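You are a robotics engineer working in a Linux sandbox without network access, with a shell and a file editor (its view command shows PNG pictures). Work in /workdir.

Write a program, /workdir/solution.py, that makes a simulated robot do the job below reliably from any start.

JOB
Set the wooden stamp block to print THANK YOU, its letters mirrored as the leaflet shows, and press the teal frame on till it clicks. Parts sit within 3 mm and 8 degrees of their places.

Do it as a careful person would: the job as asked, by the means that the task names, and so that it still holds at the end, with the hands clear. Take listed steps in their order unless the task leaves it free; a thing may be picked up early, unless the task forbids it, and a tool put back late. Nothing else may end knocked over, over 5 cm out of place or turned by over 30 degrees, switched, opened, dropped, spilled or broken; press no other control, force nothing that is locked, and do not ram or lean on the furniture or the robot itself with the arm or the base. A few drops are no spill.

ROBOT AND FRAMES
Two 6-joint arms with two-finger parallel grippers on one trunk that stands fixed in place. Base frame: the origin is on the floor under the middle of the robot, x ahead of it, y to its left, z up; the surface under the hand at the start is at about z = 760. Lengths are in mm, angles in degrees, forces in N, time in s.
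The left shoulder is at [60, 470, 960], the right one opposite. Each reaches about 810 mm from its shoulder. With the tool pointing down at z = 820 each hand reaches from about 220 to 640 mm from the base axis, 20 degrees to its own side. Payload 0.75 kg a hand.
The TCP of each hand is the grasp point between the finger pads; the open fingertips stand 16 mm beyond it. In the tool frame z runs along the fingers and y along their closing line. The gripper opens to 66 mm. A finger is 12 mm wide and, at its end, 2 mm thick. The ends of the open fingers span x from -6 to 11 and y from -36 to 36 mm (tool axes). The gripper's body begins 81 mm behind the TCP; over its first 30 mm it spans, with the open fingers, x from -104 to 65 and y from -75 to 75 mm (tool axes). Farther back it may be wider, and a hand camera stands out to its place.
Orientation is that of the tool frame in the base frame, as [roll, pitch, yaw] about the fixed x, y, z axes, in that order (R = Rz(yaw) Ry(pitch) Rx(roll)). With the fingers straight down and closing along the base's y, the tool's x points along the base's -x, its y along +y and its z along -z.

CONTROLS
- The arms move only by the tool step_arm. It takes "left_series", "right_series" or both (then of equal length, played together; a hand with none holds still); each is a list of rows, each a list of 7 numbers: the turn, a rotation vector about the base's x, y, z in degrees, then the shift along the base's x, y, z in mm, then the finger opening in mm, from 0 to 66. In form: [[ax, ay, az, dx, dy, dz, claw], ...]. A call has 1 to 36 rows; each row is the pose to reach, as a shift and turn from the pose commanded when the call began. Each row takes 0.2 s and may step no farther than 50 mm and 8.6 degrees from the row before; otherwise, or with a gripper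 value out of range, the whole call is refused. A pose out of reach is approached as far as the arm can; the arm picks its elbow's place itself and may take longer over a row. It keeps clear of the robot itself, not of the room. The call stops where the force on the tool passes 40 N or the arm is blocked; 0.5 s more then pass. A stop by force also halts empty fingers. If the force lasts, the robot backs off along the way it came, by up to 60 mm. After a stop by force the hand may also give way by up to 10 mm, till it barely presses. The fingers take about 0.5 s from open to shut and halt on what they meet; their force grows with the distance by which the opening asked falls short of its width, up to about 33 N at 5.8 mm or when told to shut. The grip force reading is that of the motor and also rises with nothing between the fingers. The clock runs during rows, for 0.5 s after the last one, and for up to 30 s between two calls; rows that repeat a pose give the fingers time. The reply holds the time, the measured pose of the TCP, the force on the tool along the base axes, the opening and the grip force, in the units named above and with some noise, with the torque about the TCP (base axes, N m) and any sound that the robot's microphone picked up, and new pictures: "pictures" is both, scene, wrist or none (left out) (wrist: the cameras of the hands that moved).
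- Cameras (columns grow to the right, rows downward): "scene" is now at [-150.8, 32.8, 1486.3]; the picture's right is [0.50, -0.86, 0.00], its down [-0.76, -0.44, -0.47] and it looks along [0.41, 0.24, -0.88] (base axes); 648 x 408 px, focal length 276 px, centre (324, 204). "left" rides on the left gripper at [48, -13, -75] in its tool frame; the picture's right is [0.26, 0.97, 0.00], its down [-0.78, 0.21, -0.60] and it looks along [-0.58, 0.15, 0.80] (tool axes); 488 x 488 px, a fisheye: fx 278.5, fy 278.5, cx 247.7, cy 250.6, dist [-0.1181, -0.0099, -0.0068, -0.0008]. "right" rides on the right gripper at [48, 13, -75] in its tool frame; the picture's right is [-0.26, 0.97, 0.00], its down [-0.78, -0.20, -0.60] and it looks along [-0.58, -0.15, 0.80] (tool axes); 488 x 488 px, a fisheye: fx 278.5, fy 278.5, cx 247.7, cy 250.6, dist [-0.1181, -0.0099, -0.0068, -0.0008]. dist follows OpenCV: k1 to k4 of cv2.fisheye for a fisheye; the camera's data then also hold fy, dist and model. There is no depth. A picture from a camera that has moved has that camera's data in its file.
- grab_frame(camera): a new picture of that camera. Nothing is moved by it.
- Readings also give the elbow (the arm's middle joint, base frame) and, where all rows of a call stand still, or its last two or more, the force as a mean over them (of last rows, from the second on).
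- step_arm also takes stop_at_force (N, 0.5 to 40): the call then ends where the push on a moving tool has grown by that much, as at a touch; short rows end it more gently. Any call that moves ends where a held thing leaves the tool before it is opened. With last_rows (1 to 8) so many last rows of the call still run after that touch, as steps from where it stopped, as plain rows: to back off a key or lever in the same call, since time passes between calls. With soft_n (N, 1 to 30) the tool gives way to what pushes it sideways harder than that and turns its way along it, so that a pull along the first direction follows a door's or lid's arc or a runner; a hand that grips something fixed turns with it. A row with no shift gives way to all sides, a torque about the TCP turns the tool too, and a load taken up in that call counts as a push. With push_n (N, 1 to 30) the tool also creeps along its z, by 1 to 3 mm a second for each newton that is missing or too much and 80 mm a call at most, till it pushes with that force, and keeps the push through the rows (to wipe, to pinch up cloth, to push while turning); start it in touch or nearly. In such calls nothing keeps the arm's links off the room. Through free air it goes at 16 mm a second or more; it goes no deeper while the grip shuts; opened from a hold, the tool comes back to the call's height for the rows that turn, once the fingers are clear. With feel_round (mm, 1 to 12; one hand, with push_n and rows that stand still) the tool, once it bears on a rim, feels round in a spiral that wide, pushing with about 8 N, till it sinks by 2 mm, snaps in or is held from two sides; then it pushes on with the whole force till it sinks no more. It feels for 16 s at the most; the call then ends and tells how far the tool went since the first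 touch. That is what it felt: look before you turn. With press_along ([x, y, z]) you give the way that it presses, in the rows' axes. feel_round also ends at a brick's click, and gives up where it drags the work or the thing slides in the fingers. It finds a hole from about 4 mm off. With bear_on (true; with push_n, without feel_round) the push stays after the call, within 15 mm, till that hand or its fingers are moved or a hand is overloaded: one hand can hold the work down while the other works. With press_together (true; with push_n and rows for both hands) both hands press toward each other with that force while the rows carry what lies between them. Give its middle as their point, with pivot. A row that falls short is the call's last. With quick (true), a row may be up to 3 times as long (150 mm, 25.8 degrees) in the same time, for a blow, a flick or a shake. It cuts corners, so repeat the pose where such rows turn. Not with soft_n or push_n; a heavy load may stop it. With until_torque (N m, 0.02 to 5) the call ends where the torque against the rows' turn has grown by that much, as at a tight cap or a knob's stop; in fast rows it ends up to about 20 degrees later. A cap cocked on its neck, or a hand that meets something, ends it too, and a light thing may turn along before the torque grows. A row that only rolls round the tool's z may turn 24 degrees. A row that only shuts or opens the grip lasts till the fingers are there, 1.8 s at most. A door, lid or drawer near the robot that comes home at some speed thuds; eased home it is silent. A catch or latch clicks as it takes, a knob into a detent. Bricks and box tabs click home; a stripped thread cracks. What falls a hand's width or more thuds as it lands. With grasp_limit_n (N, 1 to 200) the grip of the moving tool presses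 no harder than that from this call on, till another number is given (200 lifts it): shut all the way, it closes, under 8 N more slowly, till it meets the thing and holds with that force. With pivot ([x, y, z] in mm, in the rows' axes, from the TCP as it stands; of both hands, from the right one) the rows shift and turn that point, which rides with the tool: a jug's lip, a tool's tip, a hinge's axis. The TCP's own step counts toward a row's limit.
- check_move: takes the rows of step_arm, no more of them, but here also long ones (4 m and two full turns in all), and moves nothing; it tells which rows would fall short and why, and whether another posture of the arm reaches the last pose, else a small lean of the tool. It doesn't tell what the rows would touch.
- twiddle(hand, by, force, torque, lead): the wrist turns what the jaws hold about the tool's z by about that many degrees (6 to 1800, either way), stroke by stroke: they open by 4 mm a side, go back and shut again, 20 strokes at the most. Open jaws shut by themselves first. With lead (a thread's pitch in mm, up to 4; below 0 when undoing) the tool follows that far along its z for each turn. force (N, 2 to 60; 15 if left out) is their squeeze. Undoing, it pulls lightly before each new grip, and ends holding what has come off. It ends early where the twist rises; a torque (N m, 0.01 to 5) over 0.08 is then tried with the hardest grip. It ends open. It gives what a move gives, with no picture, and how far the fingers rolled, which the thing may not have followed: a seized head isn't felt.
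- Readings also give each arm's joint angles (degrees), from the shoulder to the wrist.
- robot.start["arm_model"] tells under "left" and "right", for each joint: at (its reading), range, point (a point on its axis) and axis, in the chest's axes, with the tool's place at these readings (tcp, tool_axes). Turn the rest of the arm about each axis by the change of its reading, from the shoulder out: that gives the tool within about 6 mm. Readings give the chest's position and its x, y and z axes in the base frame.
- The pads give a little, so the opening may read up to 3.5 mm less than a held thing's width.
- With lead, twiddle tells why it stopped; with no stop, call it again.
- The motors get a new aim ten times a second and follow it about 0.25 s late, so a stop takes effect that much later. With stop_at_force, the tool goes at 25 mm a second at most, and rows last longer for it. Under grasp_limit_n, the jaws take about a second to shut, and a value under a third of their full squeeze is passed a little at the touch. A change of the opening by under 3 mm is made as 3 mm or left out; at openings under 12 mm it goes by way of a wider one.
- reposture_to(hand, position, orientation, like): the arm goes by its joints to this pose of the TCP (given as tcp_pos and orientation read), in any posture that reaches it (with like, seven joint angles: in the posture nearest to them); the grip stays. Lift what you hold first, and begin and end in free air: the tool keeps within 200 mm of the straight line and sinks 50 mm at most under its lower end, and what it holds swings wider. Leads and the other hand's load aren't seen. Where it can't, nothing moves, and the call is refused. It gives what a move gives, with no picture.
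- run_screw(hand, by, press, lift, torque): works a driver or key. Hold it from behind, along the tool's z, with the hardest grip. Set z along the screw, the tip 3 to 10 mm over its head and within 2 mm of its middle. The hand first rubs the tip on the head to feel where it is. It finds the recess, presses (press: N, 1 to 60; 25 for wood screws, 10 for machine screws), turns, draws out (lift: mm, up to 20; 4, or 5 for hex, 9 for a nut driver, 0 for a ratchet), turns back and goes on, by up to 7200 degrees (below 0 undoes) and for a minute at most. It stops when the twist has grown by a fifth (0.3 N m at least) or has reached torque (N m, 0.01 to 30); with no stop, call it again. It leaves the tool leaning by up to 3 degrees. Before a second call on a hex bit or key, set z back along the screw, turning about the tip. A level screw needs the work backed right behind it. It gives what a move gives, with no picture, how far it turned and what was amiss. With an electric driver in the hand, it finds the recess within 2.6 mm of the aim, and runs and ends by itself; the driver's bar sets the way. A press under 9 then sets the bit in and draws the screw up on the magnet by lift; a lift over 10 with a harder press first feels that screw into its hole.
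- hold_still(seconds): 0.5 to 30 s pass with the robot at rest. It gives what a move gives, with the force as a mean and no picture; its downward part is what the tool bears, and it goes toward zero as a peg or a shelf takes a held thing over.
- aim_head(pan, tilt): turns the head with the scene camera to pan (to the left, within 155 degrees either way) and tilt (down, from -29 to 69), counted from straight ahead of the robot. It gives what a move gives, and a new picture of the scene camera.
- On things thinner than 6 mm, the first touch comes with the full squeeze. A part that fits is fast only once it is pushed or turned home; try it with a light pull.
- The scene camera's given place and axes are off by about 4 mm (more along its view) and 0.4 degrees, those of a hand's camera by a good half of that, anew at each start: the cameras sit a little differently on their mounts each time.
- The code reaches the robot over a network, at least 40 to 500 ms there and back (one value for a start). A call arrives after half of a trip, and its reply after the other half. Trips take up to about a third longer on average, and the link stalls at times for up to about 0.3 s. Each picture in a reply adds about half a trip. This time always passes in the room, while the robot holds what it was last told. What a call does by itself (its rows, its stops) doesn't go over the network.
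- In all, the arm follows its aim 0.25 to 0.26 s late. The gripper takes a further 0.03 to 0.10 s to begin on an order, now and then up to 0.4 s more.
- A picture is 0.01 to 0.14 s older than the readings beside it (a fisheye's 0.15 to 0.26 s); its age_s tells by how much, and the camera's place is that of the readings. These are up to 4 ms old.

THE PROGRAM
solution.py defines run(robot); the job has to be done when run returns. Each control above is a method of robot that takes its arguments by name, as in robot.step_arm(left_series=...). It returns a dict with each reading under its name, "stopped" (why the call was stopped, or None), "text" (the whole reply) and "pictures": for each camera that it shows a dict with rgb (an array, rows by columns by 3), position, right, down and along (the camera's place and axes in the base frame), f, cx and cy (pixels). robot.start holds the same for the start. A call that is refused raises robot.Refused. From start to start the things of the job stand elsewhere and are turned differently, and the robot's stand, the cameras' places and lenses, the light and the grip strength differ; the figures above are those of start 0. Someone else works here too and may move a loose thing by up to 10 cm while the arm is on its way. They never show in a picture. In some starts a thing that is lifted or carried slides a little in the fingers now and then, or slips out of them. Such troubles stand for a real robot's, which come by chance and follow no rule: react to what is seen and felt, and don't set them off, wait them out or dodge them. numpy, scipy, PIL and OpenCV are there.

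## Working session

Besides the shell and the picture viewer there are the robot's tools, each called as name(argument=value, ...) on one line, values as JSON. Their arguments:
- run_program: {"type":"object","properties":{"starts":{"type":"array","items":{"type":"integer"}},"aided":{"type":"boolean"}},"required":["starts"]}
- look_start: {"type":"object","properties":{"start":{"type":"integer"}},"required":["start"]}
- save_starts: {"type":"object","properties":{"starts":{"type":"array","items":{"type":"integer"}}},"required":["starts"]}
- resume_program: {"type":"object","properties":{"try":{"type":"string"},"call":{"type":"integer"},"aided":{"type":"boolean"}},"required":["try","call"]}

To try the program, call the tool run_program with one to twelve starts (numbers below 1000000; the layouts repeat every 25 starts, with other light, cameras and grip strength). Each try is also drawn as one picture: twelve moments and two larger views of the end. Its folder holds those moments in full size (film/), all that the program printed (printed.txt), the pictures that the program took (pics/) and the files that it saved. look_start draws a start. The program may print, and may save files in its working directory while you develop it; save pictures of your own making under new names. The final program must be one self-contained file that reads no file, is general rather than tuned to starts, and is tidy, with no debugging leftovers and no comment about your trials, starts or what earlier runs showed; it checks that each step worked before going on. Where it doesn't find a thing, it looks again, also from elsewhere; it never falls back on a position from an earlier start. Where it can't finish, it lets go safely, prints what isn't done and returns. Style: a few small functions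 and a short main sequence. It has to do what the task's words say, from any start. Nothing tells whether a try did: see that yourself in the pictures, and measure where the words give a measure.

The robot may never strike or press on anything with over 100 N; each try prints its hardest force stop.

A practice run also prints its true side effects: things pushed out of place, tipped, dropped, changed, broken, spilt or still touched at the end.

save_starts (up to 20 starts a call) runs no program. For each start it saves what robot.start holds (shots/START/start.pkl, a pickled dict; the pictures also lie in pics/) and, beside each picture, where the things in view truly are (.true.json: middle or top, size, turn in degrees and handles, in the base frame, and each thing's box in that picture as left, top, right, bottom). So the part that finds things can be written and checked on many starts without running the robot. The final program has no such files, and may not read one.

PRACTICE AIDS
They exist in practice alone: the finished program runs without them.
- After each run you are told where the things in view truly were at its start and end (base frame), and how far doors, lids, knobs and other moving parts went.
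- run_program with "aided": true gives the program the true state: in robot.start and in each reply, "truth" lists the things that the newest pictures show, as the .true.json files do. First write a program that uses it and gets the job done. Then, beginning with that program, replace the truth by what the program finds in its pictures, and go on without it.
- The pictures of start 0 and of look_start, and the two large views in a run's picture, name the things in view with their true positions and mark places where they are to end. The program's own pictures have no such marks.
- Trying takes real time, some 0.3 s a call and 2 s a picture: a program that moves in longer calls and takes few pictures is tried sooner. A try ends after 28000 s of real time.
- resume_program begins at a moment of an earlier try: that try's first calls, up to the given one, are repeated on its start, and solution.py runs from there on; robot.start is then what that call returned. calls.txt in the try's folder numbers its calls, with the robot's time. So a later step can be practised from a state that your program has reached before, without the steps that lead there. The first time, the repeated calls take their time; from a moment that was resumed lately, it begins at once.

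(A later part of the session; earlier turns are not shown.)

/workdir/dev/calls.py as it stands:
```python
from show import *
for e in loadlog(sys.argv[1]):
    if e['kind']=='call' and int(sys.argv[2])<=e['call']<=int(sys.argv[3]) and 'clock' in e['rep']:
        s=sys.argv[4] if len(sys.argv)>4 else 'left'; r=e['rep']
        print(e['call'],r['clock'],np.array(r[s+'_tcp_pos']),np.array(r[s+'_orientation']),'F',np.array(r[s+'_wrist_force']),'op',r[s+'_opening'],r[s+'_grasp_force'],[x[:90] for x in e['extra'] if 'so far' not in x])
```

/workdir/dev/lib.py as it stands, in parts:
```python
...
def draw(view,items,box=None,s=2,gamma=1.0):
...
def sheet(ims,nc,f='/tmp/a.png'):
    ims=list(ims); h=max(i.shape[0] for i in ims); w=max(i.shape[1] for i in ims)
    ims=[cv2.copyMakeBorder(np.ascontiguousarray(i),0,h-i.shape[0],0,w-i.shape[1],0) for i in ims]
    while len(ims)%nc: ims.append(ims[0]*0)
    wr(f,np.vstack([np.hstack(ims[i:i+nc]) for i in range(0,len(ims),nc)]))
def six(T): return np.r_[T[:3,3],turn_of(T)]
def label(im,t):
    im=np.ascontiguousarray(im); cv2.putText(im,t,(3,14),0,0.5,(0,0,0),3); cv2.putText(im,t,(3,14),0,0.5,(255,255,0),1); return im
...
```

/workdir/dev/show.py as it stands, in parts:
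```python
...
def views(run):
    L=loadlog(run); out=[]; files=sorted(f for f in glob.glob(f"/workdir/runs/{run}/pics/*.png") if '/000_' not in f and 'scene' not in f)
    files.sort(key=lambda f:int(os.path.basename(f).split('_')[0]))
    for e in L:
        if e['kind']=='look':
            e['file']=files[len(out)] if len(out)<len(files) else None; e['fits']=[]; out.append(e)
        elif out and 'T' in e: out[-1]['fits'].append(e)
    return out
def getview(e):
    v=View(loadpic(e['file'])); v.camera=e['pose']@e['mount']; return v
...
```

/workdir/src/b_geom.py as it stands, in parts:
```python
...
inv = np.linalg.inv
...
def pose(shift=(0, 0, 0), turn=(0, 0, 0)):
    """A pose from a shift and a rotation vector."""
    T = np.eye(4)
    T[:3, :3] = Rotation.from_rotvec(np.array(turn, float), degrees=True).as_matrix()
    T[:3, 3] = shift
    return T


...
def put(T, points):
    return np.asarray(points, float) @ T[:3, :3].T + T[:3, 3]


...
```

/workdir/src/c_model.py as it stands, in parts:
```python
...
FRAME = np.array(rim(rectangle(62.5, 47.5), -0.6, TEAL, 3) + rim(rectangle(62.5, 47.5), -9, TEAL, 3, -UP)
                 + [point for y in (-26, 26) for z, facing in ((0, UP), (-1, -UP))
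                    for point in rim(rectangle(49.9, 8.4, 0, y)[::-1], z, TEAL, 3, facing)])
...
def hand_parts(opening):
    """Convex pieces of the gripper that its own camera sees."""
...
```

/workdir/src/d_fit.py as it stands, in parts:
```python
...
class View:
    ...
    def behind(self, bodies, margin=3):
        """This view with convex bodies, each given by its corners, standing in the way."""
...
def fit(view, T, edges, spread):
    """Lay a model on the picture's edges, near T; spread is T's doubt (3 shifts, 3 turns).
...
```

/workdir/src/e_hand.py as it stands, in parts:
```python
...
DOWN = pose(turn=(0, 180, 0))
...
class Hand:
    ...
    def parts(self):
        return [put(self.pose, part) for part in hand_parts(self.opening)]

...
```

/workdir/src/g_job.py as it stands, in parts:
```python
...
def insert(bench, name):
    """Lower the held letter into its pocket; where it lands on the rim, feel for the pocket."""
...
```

```bash
cd /workdir && ls runs/ | tail -20; cat runs/019_start7/printed.txt | tail -30; tail -5 runs/019_start7/calls.txt; python3 dev/show.py 019_start7 held,miss,end,through,extra,trouble | tail -80
```

```text
010_start0
010_start1
011_start0
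011_start1
012_start17
012_start23
013_start0
013_start1
014_start1
015_start2
015_start3
016_start2
017_start2
018_start2
019_start15
019_start23
019_start4
019_start5
019_start6
019_start7
loose []
^^^^^^^^^^^^^^
  File "solution.py", line 385, in follow
    self.play(commands + commands[-1:])
    ~~~~~~~~~^^^^^^^^^^^^^^^^^^^^^^^^^^
  File "solution.py", line 370, in play
    self.read(self.robot.step_arm(**{self.side + "_series": rows}))
              ~~~~~~~~~~~~~~~~~~~^^^^^^^^^^^^^^^^^^^^^^^^^^^^^^^^^
  File "solution.py", line 984, in call
    CALLS[0] += 1; rep = getattr(s._r, k)(**kw)
                         ~~~~~~~~~~~~~~~~^^^^^^
    return self._answer()
           ~~~~~~~~~~~~^^
Refused: row 1 steps farther than a row can; nothing moved

cpu 12
379 618.5 s grab_frame
380 622.0 s step_arm
381 622.1 s grab_frame
382 625.6 s step_arm
383 625.6 s grab_frame
41 held name=T share=0.81 T=[458.9 174.3 820.7   0.7   0.8 -44.2] held=[ -2.7   0.4 -27.3   0.1   1.0  -0.2]
44 held name=T share=0.84 T=[457.9 170.3 797.7  -0.4  -0.6 -43.7] held=[ -2.7   0.3 -27.2  -0.1   0.8   0.1]
46 end T=[  0.5   1.7   6.0   0.1  -0.1  -0.1] force=10.6
47 ['the left tool went since the first touch: [-6.0, 2.3, -6.1]', 'stopped in row 15 (left hand): it sank and bears again, or is held from two sides; the commanded pose is now the measured one']
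48 held name=T share=0.69 T=[452.5 173.1 776.8  -0.6  -0.8 -43.9] held=[ -2.0   0.1 -27.6  -0.5  -0.1   0.2]
48 end T=[  1.8  -0.5  -0.7  -0.2  -1.0  -0.7] force=2.4
90 held name=H share=0.76 T=[437.7 187.2 818.7   0.1   1.2 -43.4] held=[ -3.5   0.5 -30.8  -0.2   1.4  -0.1]
93 held name=H share=0.73 T=[436.6 191.0 795.0  -0.1   0.1 -43.5] held=[ -3.5   0.5 -30.6  -0.3   1.5  -0.1]
95 end T=[  0.2  -0.1   1.8   0.0  -0.2  -0.1] force=5.4
96 held name=H share=0.77 T=[437.2 189.6 779.7   0.5  -1.6 -42.8] held=[ -3.2   1.0 -30.4   0.7   0.4   0.5]
96 end T=[  1.5   0.1   1.7   1.0  -1.3   0.4] force=5.4
145 held name=A share=0.76 T=[423.8 202.2 820.4  -0.2   0.1 -44.0] held=[ -4.7  -0.0 -30.5  -0.6   0.6  -0.4]
148 held name=A share=0.74 T=[422.1 203.8 795.7  -0.5  -0.0 -42.5] held=[ -4.6  -0.1 -30.5  -1.0   0.5   0.0]
150 end T=[ -1.3   0.2   1.5  -0.1  -0.1  -0.2] force=4.5
151 held name=A share=0.65 T=[420.6 205.9 779.0   0.0  -0.3 -43.5] held=[ -4.5   0.0 -30.7  -0.7   0.3   0.0]
151 end T=[  0.5  -0.1   1.0   0.0  -0.1  -0.5] force=4.5
186 held name=N share=0.67 T=[406.0 219.9 817.1   1.7  -0.5 -43.4] held=[ -4.1   0.5 -31.9   1.5   0.7  -0.3]
189 held name=N share=0.61 T=[406.4 220.7 795.2   0.4  -0.1 -42.5] held=[ -4.0   0.8 -32.3   1.9   1.0   0.2]
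191 end T=[  0.6   0.1   2.5  -0.1  -0.2   0.1] force=6.1
192 held name=N share=0.73 T=[406.5 220.2 780.0  -0.7  -0.2 -42.5] held=[ -3.6   0.9 -32.8   1.4   0.8   0.7]
192 end T=[  1.0   0.3   1.7  -0.6  -0.4   0.6] force=6.1
230 held name=K share=0.64 T=[393.0 234.4 816.9   1.7   0.5 -42.2] held=[ -3.2   0.7 -30.3   1.0   1.3   0.1]
233 held name=K share=0.64 T=[390.4 236.1 794.4  -0.2   1.1 -42.7] held=[ -2.9   0.8 -31.4   0.7   2.2   0.6]
235 end T=[  0.4  -1.3   1.1  -0.0  -0.4  -0.2] force=4.6
236 held name=K share=0.71 T=[391.3 233.7 776.9  -0.2  -2.8 -42.1] held=[ -1.4   1.4 -32.5   1.7  -0.0   1.8]
236 end T=[  2.0   0.7   0.1   0.7  -3.0   0.2] force=4.6
269 held name=Y share=0.85 T=[404.1 151.7 819.3   0.4   0.4 -42.4] held=[ -3.3   0.7 -29.7   0.5   1.2   0.3]
273 held name=Y share=0.88 T=[396.8 153.2 794.0   0.2   0.5 -42.0] held=[ -3.2   0.7 -30.2   0.5   1.6   0.3]
275 end T=[  0.5   0.5   1.0  -0.1  -0.3   0.0] force=6.0
276 held name=Y share=0.78 T=[399.7 154.0 779.2  -0.8  -3.1 -41.9] held=[ -2.4   1.0 -29.5   1.0  -1.1   0.7]
276 end T=[  1.8   0.8   1.5   0.3  -2.9   0.7] force=6.0
307 held name=O share=0.84 T=[383.6 169.1 818.9   0.2  -1.1 -42.8] held=[ -4.0   0.3 -31.6   0.5  -0.2  -0.3]
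310 held name=O share=0.82 T=[382.6 170.1 793.1   0.3   0.0 -42.5] held=[ -3.9   0.4 -31.9   0.6  -0.0  -0.3]
312 end T=[  0.4  -0.0   1.3   0.0   0.1  -0.1] force=4.4
313 held name=O share=0.78 T=[384.7 168.6 778.2  -0.2  -4.2 -42.7] held=[ -2.0   0.9 -32.1   1.9  -4.0  -0.4]
313 end T=[  2.1   0.7   0.1   1.7  -3.9  -0.2] force=4.4
349 held name=U share=0.8 T=[368.3 184.2 820.3   0.9   1.0 -42.1] held=[ -3.7   0.7 -28.7   0.7   1.2   0.2]
352 held name=U share=0.77 T=[367.4 183.2 794.4   0.1  -0.2 -42.5] held=[ -3.6   0.8 -29.0   0.9   1.5   0.2]
354 end T=[  0.6   0.1   2.7   0.1  -0.1   0.1] force=6.1
355 held name=U share=0.81 T=[368.5 183.8 780.1   0.0  -1.0 -42.2] held=[ -3.2   0.9 -29.2   1.2   0.7   0.5]
355 end T=[  1.0   0.2   2.0   0.8  -1.0   0.6] force=6.1
377 held name=frame share=0.77 T=[402.1 187.8 817.2   0.3   0.2 -42.5] held=[ -2.4   0.4 -18.2  -0.0   0.4  -0.0]
377 through share=0.48 T=[ -1.4  -0.4   0.2  -0.8   0.7  -0.0]
377 end T=[  1.7   0.8  33.0   0.9  -0.5   0.1] force=-5.4
379 held name=frame share=0.76 T=[400.0 187.7 812.4  -0.2   0.6 -42.6] held=[ -2.4   0.3 -18.1   0.1   0.4  -0.0]
379 through share=0.65 T=[  0.2  -0.1  -0.1   0.4   0.3   0.1]
379 end T=[ -0.1  -0.4  28.2  -0.0  -0.6  -0.1] force=5.7
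380 miss T=[  1.8   0.8  20.0  -0.1  -0.2  -0.2]
381 held name=frame share=0.7 T=[402.2 187.2 798.7   0.0  -2.4 -43.1] held=[ -2.1   0.4 -23.5   1.4  -2.6  -0.5]
381 through share=0.57 T=[  0.6   0.5   0.2  -0.2  -0.3   0.0]
381 end T=[  1.6   0.3  14.5   1.4  -3.0  -0.7] force=11.5
382 miss T=[  5.1   3.0  16.5   0.1  -1.2   0.3]
383 held name=frame share=0.75 T=[405.3 187.2 801.4  -1.9   8.9 -41.6] held=[ -3.5  -0.3 -22.8  -3.0   5.2   0.1]
383 through share=0.48 T=[  0.2   2.4   0.4  -0.1   0.0  -0.4]
383 end T=[  3.6  -0.1  16.8  -4.3   6.5   1.2] force=17.5
```

```bash
cd /workdir && python3 dev/show.py 019_start7 follow,block 372 390; python3 dev/calls.py 019_start7 372 390; cat dev/pics.py; FIT=1 python3 dev/pics.py 019_start7 377,379,381,383 2 0,0,488,488,1.4
```

```text
372 left 5 miss [ -1.3   0.3   0.0] dq [  0.0  -5.0  -1.4   0.0   6.3  -0.1]
373 left 2 miss [ -0.7   0.3  -0.4] dq [  0.0  -2.6  -1.3   0.0   4.0  -0.0]
374 left 15 miss [ -2.1  -0.0  -1.6] dq [ 29.7   5.1  -7.0  -0.1   1.9 -25.3]
375 left 4 miss [ -0.3  -1.5  -1.1] dq [ -0.1   1.3   0.5  -0.2  -2.1  -0.4]
376 left 1 miss [  0.1   0.0  -1.1] dq [ -0.1  -0.3   0.3  -0.2  -0.2   0.1]
377 block share=0.48 T=[399.8 188.3 784.2  -0.4   1.0 -42.6]
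378 left 2 miss [  0.2  -0.6   1.1] dq [ -0.3   0.6   0.3   1.1  -0.4  -1.0]
379 block share=0.65 T=[399.8 188.1 784.1   0.1   1.1 -42.5]
380 left 13 miss [  1.9  -0.6   4.5] dq [ -0.0   1.7  -0.1  -0.1  -1.0   0.1]
381 block share=0.57 T=[400.6 188.1 784.3  -0.2   1.0 -42.5]
382 left 13 miss [  5.9  -1.2  10.8] dq [ -0.6   2.6  -2.5   1.5   3.0  -0.7]
383 block share=0.48 T=[402.4 189.7 784.6  -0.3   1.0 -42.8]
372 609.6 [472.4 397.7 832.7] [179.8   0.3 -167.3] F [ -0.8  -0.6  -9.0] op 3.8 33.0 []
373 610.8 [471.7 398.0 857.3] [179.8   0.3 -167.3] F [ -0.3  -0.6 -10.3] op 3.8 32.8 []
374 614.6 [401.5 185.9 848.9] [179.8   0.0 138.1] F [-10.7  11.4   0.4] op 3.8 33.1 []
375 616.1 [403.3 184.4 835.4] [179.8   0.1 137.6] F [ -0.1   0.3   5.4] op 3.8 33.1 []
376 617.1 [403.6 185.9 835.4] [179.5   0.2 137.5] F [ 11.5 -11.2  -5.4] op 3.8 33.2 []
378 618.5 [401.6 185.9 830.5] [-179.9   0.0 137.4] F [  2.1  -2.4   5.7] op 3.8 33.1 []
380 622.0 [403.8 185.5 822.2] [-179.8  -0.4 137.3] F [  1.5  -2.0  11.5] op 3.8 33.2 []
382 625.6 [409.2 185.0 824.0] [-178.5  -2.2 138.2] F [  2.6  -1.5  17.5] op 3.9 33.1 []
from show import *
run=sys.argv[1]; calls=list(map(int,sys.argv[2].split(','))); nc=int(sys.argv[3]) if len(sys.argv)>3 else 3
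bx=tuple(map(int,sys.argv[4].split(','))) if len(sys.argv)>4 else (0,0,488,488,1)
ims=[]
for e in views(run):
    if e['call'] in calls:
        items=[]
        if os.environ.get('FIT'):
            for f in e['fits']:
                if f['kind']=='block': items.append((f['T'],BLOCK))
                if f['kind']=='frame' or f['kind']=='held' and f['name']=='frame': items.append((f['T'],FRAME))
                elif f['kind'] in('held','letter'): items.append((f['T'],LETTERS[f['name']]))
        ims.append(label(draw(getview(e),items,bx[:4],bx[4],0.8),str(e['call'])))
sheet(ims,nc)Traceback (most recent call last):
  File "/workdir/dev/pics.py", line 3, in <module>
    bx=tuple(map(int,sys.argv[4].split(','))) if len(sys.argv)>4 else (0,0,488,488,1)
       ~~~~~^^^^^^^^^^^^^^^^^^^^^^^^^^^^^^^^^
ValueError: invalid literal for int() with base 10: '1.4'
```

View /tmp/a.png

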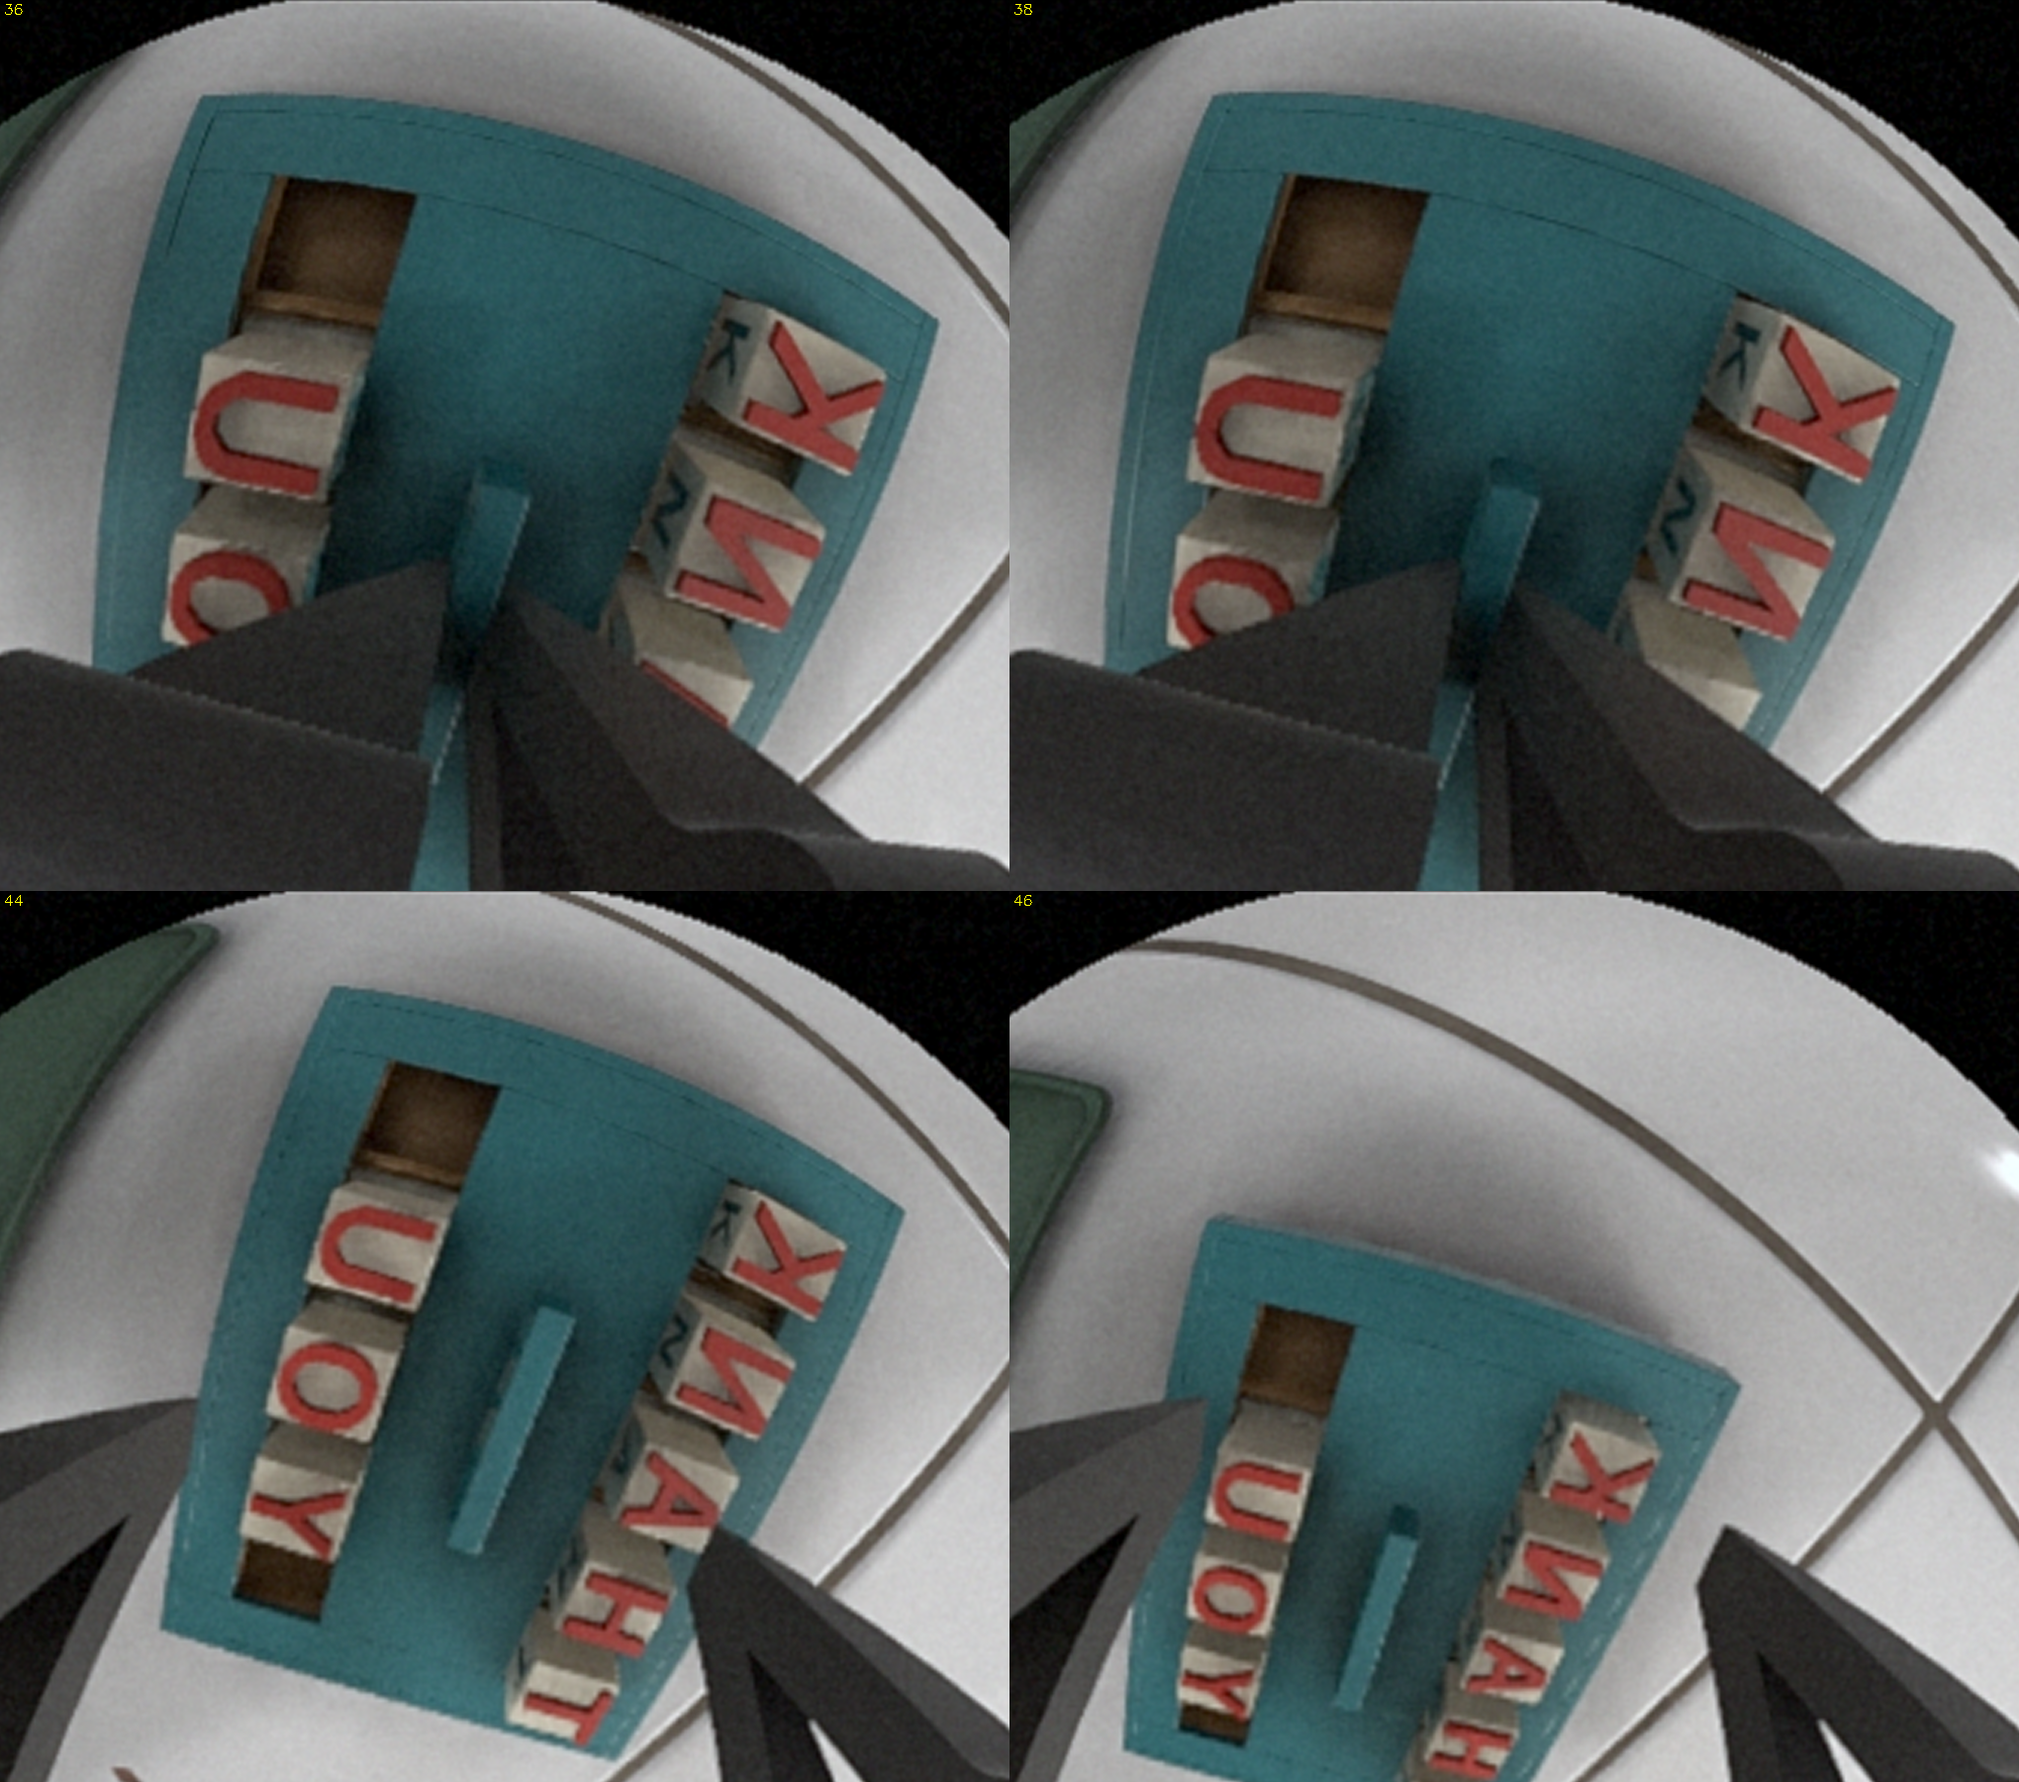

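```bash
cd /workdir && sed -i 's/bx=tuple(map(int,sys.argv\[4\].split(.,.)))/bx=tuple(map(eval,sys.argv[4].split(",")))/' dev/pics.py && cat dev/lib.py | head -40; python3 dev/pics.py 019_start7 377,379,381,383 2 0,0,488,420,2
```

```text
import glob,pickle,json,sys,os,time
for _f in sorted(glob.glob('/workdir/src/[a-z]_*.py')): exec(compile(open(_f).read(),_f,'exec'))
from scipy.optimize import least_squares
np.set_printoptions(precision=2, suppress=True, linewidth=170)
def wr(f,im): cv2.imwrite(f,np.ascontiguousarray(np.clip(im,0,255).astype(np.uint8)[:,:,::-1]))
def loadpic(path):
    d=json.load(open(path.replace('.png','.json'))); d={k:(np.array(v) if isinstance(v,list) else v) for k,v in d.items()}
    d['rgb']=cv2.imread(path)[:,:,::-1].copy(); return d
def draw(view,items,box=None,s=2,gamma=1.0):
    x0,y0,x1,y1=box or (0,0,view.rgb.shape[1],view.rgb.shape[0])
    im=255*(view.rgb/255)**gamma; im[...,2]+=view.hidden*40
    M=np.array([[s,0,(-x0+.5)*s-.5],[0,s,(-y0+.5)*s-.5]],float)
    im=np.clip(cv2.warpAffine(im,M,((x1-x0)*s,(y1-y0)*s),flags=cv2.INTER_CUBIC),0,255).astype(np.uint8)
    for T,E in items:
        uv=seen_outline(view,T,E)[0]
        for u in uv@M[:,:2].T+M[:,2]: cv2.circle(im,(int(u[0]*16),int(u[1]*16)),16,(0,255,0),-1,cv2.LINE_AA,4)
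    return im
def sheet(ims,nc,f='/tmp/a.png'):
    ims=list(ims); h=max(i.shape[0] for i in ims); w=max(i.shape[1] for i in ims)
    ims=[cv2.copyMakeBorder(np.ascontiguousarray(i),0,h-i.shape[0],0,w-i.shape[1],0) for i in ims]
    while len(ims)%nc: ims.append(ims[0]*0)
    wr(f,np.vstack([np.hstack(ims[i:i+nc]) for i in range(0,len(ims),nc)]))
def six(T): return np.r_[T[:3,3],turn_of(T)]
def label(im,t):
    im=np.ascontiguousarray(im); cv2.putText(im,t,(3,14),0,0.5,(0,0,0),3); cv2.putText(im,t,(3,14),0,0.5,(255,255,0),1); return im
def truth(st):
    T={}
    for f in ('scene','left','right'): T.update({t['name']:t for t in json.load(open(f'/workdir/shots/{st}/pics/000_{f}.true.json'))['things']})
    return T
class Fake:
    def __init__(s,st): s.start=pickle.load(open(f'/workdir/shots/{st}/start.pkl','rb'))
def handview(pic,T,mount,op):
    v=View(pic); v.camera=T@mount
    for part in hand_parts(op): v.hidden=np.maximum(v.hidden,v.outline_mask(put(T,part),3))
    return v
```

View /tmp/a.png

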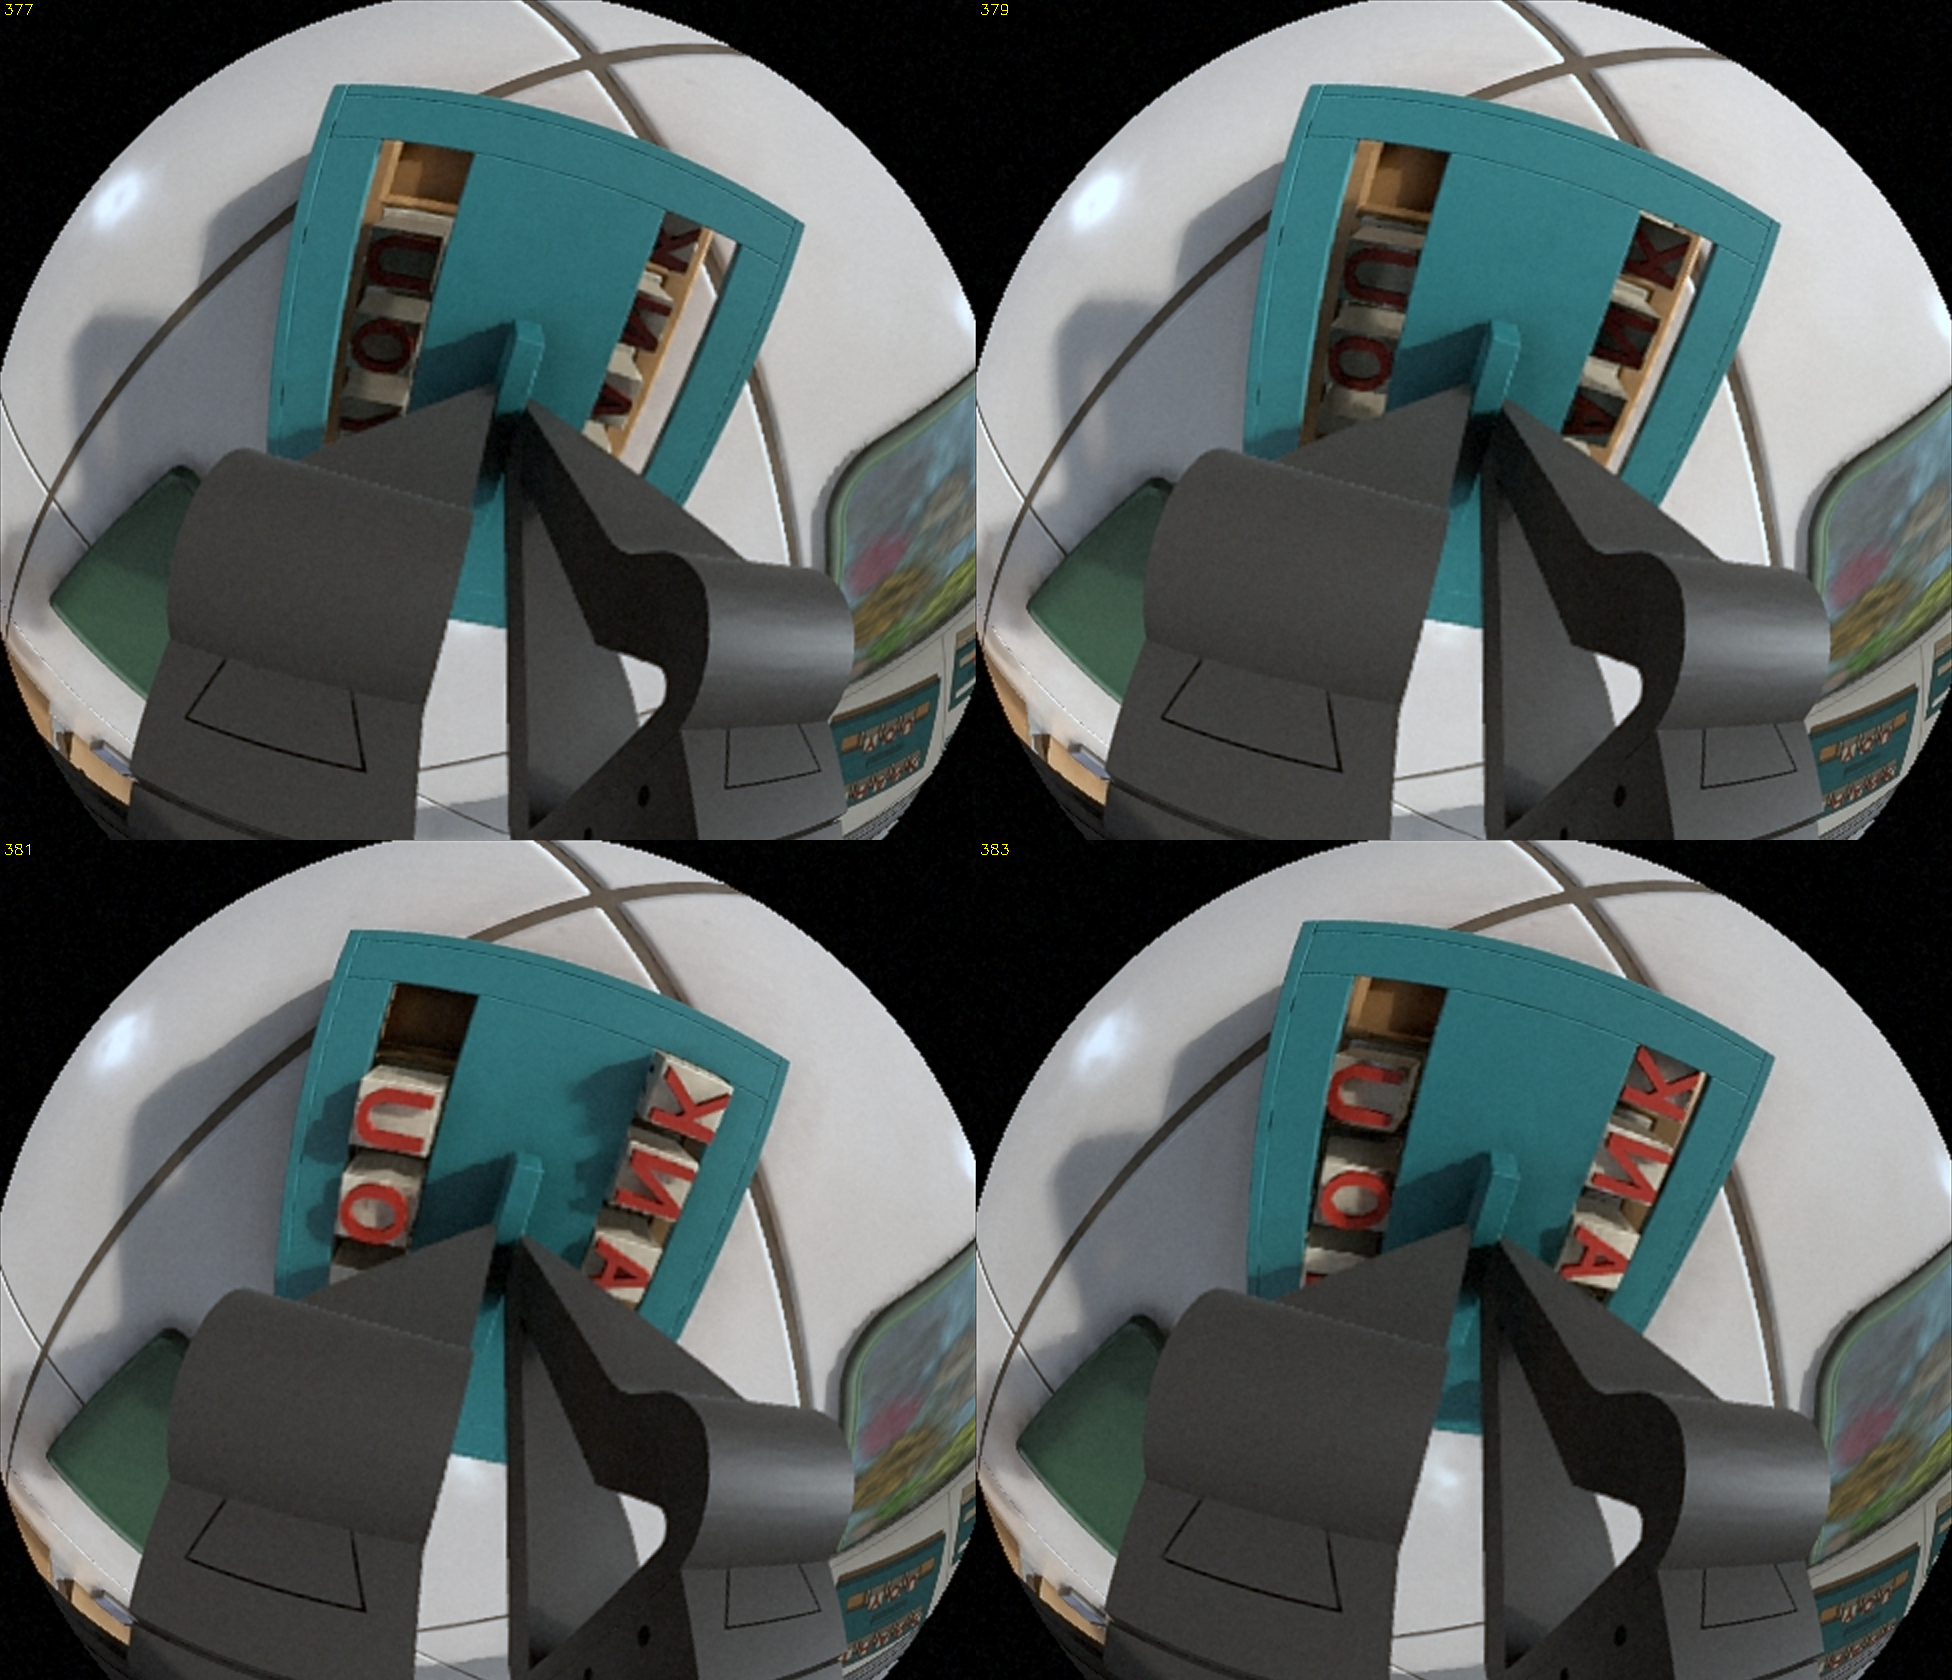

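```bash
cd /workdir && cat > /tmp/f.py <<'E'
import sys; sys.path.insert(0,'/workdir/dev')
from show import *
ims=[]
for e in views('019_start7'):
    if e['call'] in (379,381,383):
        v=getview(e); parts=[put(e['pose'],p) for p in hand_parts(e['opening'])]
        b=v.behind(parts[::2],0)
        held=[f for f in e['fits'] if f['kind']=='held'][0]['T']
        blk=[f for f in e['fits'] if f['kind']=='block'][0]['T']
        res=[]
        for p in range(-16,17,4):
          for z in (-4,0,4):
            T,s=fit(b,held@pose((0,0,z),(0,p,0)),FRAME,(2,1,2,2,2,1.5)); T,s=fit(b,T,FRAME,(2,1,2,2,2,1.5)); res.append((s,T))
        res.sort(key=lambda r:-r[0])
        for s,T in res[:4]: print(e['call'],round(s,2),six(inv(blk)@T),six(DOWN@inv(e['pose'])@T))
        ims.append(label(draw(v,[(res[0][1],FRAME)],(100,20,420,340),2,0.8),str(e['call'])))
sheet(ims,3)
E
python3 /tmp/f.py; ls runs/019_start7 runs/019_start7/film
```

```text
379 0.76 [ -0.1  -0.4  28.2  -0.0  -0.6  -0.1] [ -2.4   0.3 -18.1   0.1   0.4  -0.0]
379 0.76 [ -0.2  -0.4  28.2  -0.0  -0.6  -0.1] [ -2.4   0.3 -18.1   0.1   0.4  -0.0]
379 0.76 [ -0.1  -0.4  28.2  -0.0  -0.6  -0.1] [ -2.4   0.3 -18.1   0.1   0.4  -0.0]
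379 0.76 [ -0.1  -0.4  28.2  -0.0  -0.6  -0.1] [ -2.4   0.3 -18.1   0.1   0.4  -0.0]
381 0.7 [  1.6   0.3  14.4   1.5  -3.0  -0.7] [ -2.1   0.4 -23.5   1.5  -2.6  -0.5]
381 0.7 [  1.6   0.3  14.4   1.5  -3.0  -0.7] [ -2.1   0.4 -23.5   1.5  -2.6  -0.5]
381 0.7 [  1.6   0.3  14.4   1.5  -3.0  -0.7] [ -2.1   0.4 -23.5   1.5  -2.6  -0.5]
381 0.7 [  1.6   0.3  14.4   1.5  -3.0  -0.7] [ -2.1   0.4 -23.5   1.5  -2.6  -0.5]
383 0.75 [  3.6  -0.1  16.9  -4.4   6.6   1.2] [ -3.5  -0.3 -22.8  -3.2   5.2   0.1]
383 0.75 [  3.6  -0.1  16.9  -4.4   6.6   1.2] [ -3.5  -0.3 -22.8  -3.2   5.2   0.1]
383 0.75 [  3.6  -0.1  16.9  -4.4   6.6   1.2] [ -3.5  -0.3 -22.8  -3.2   5.2   0.1]
383 0.75 [  3.6  -0.1  16.9  -4.4   6.6   1.2] [ -3.5  -0.3 -22.8  -3.2   5.2   0.1]
runs/019_start7:
calls.txt
film
film.png
log.pkl
pics
printed.txt
solution.py

runs/019_start7/film:
00_0s.png
01_26s.png
02_55s.png
03_91s.png
04_123s.png
05_159s.png
06_199s.png
07_250s.png
08_311s.png
09_426s.png
10_528s.png
11_626s.png
```

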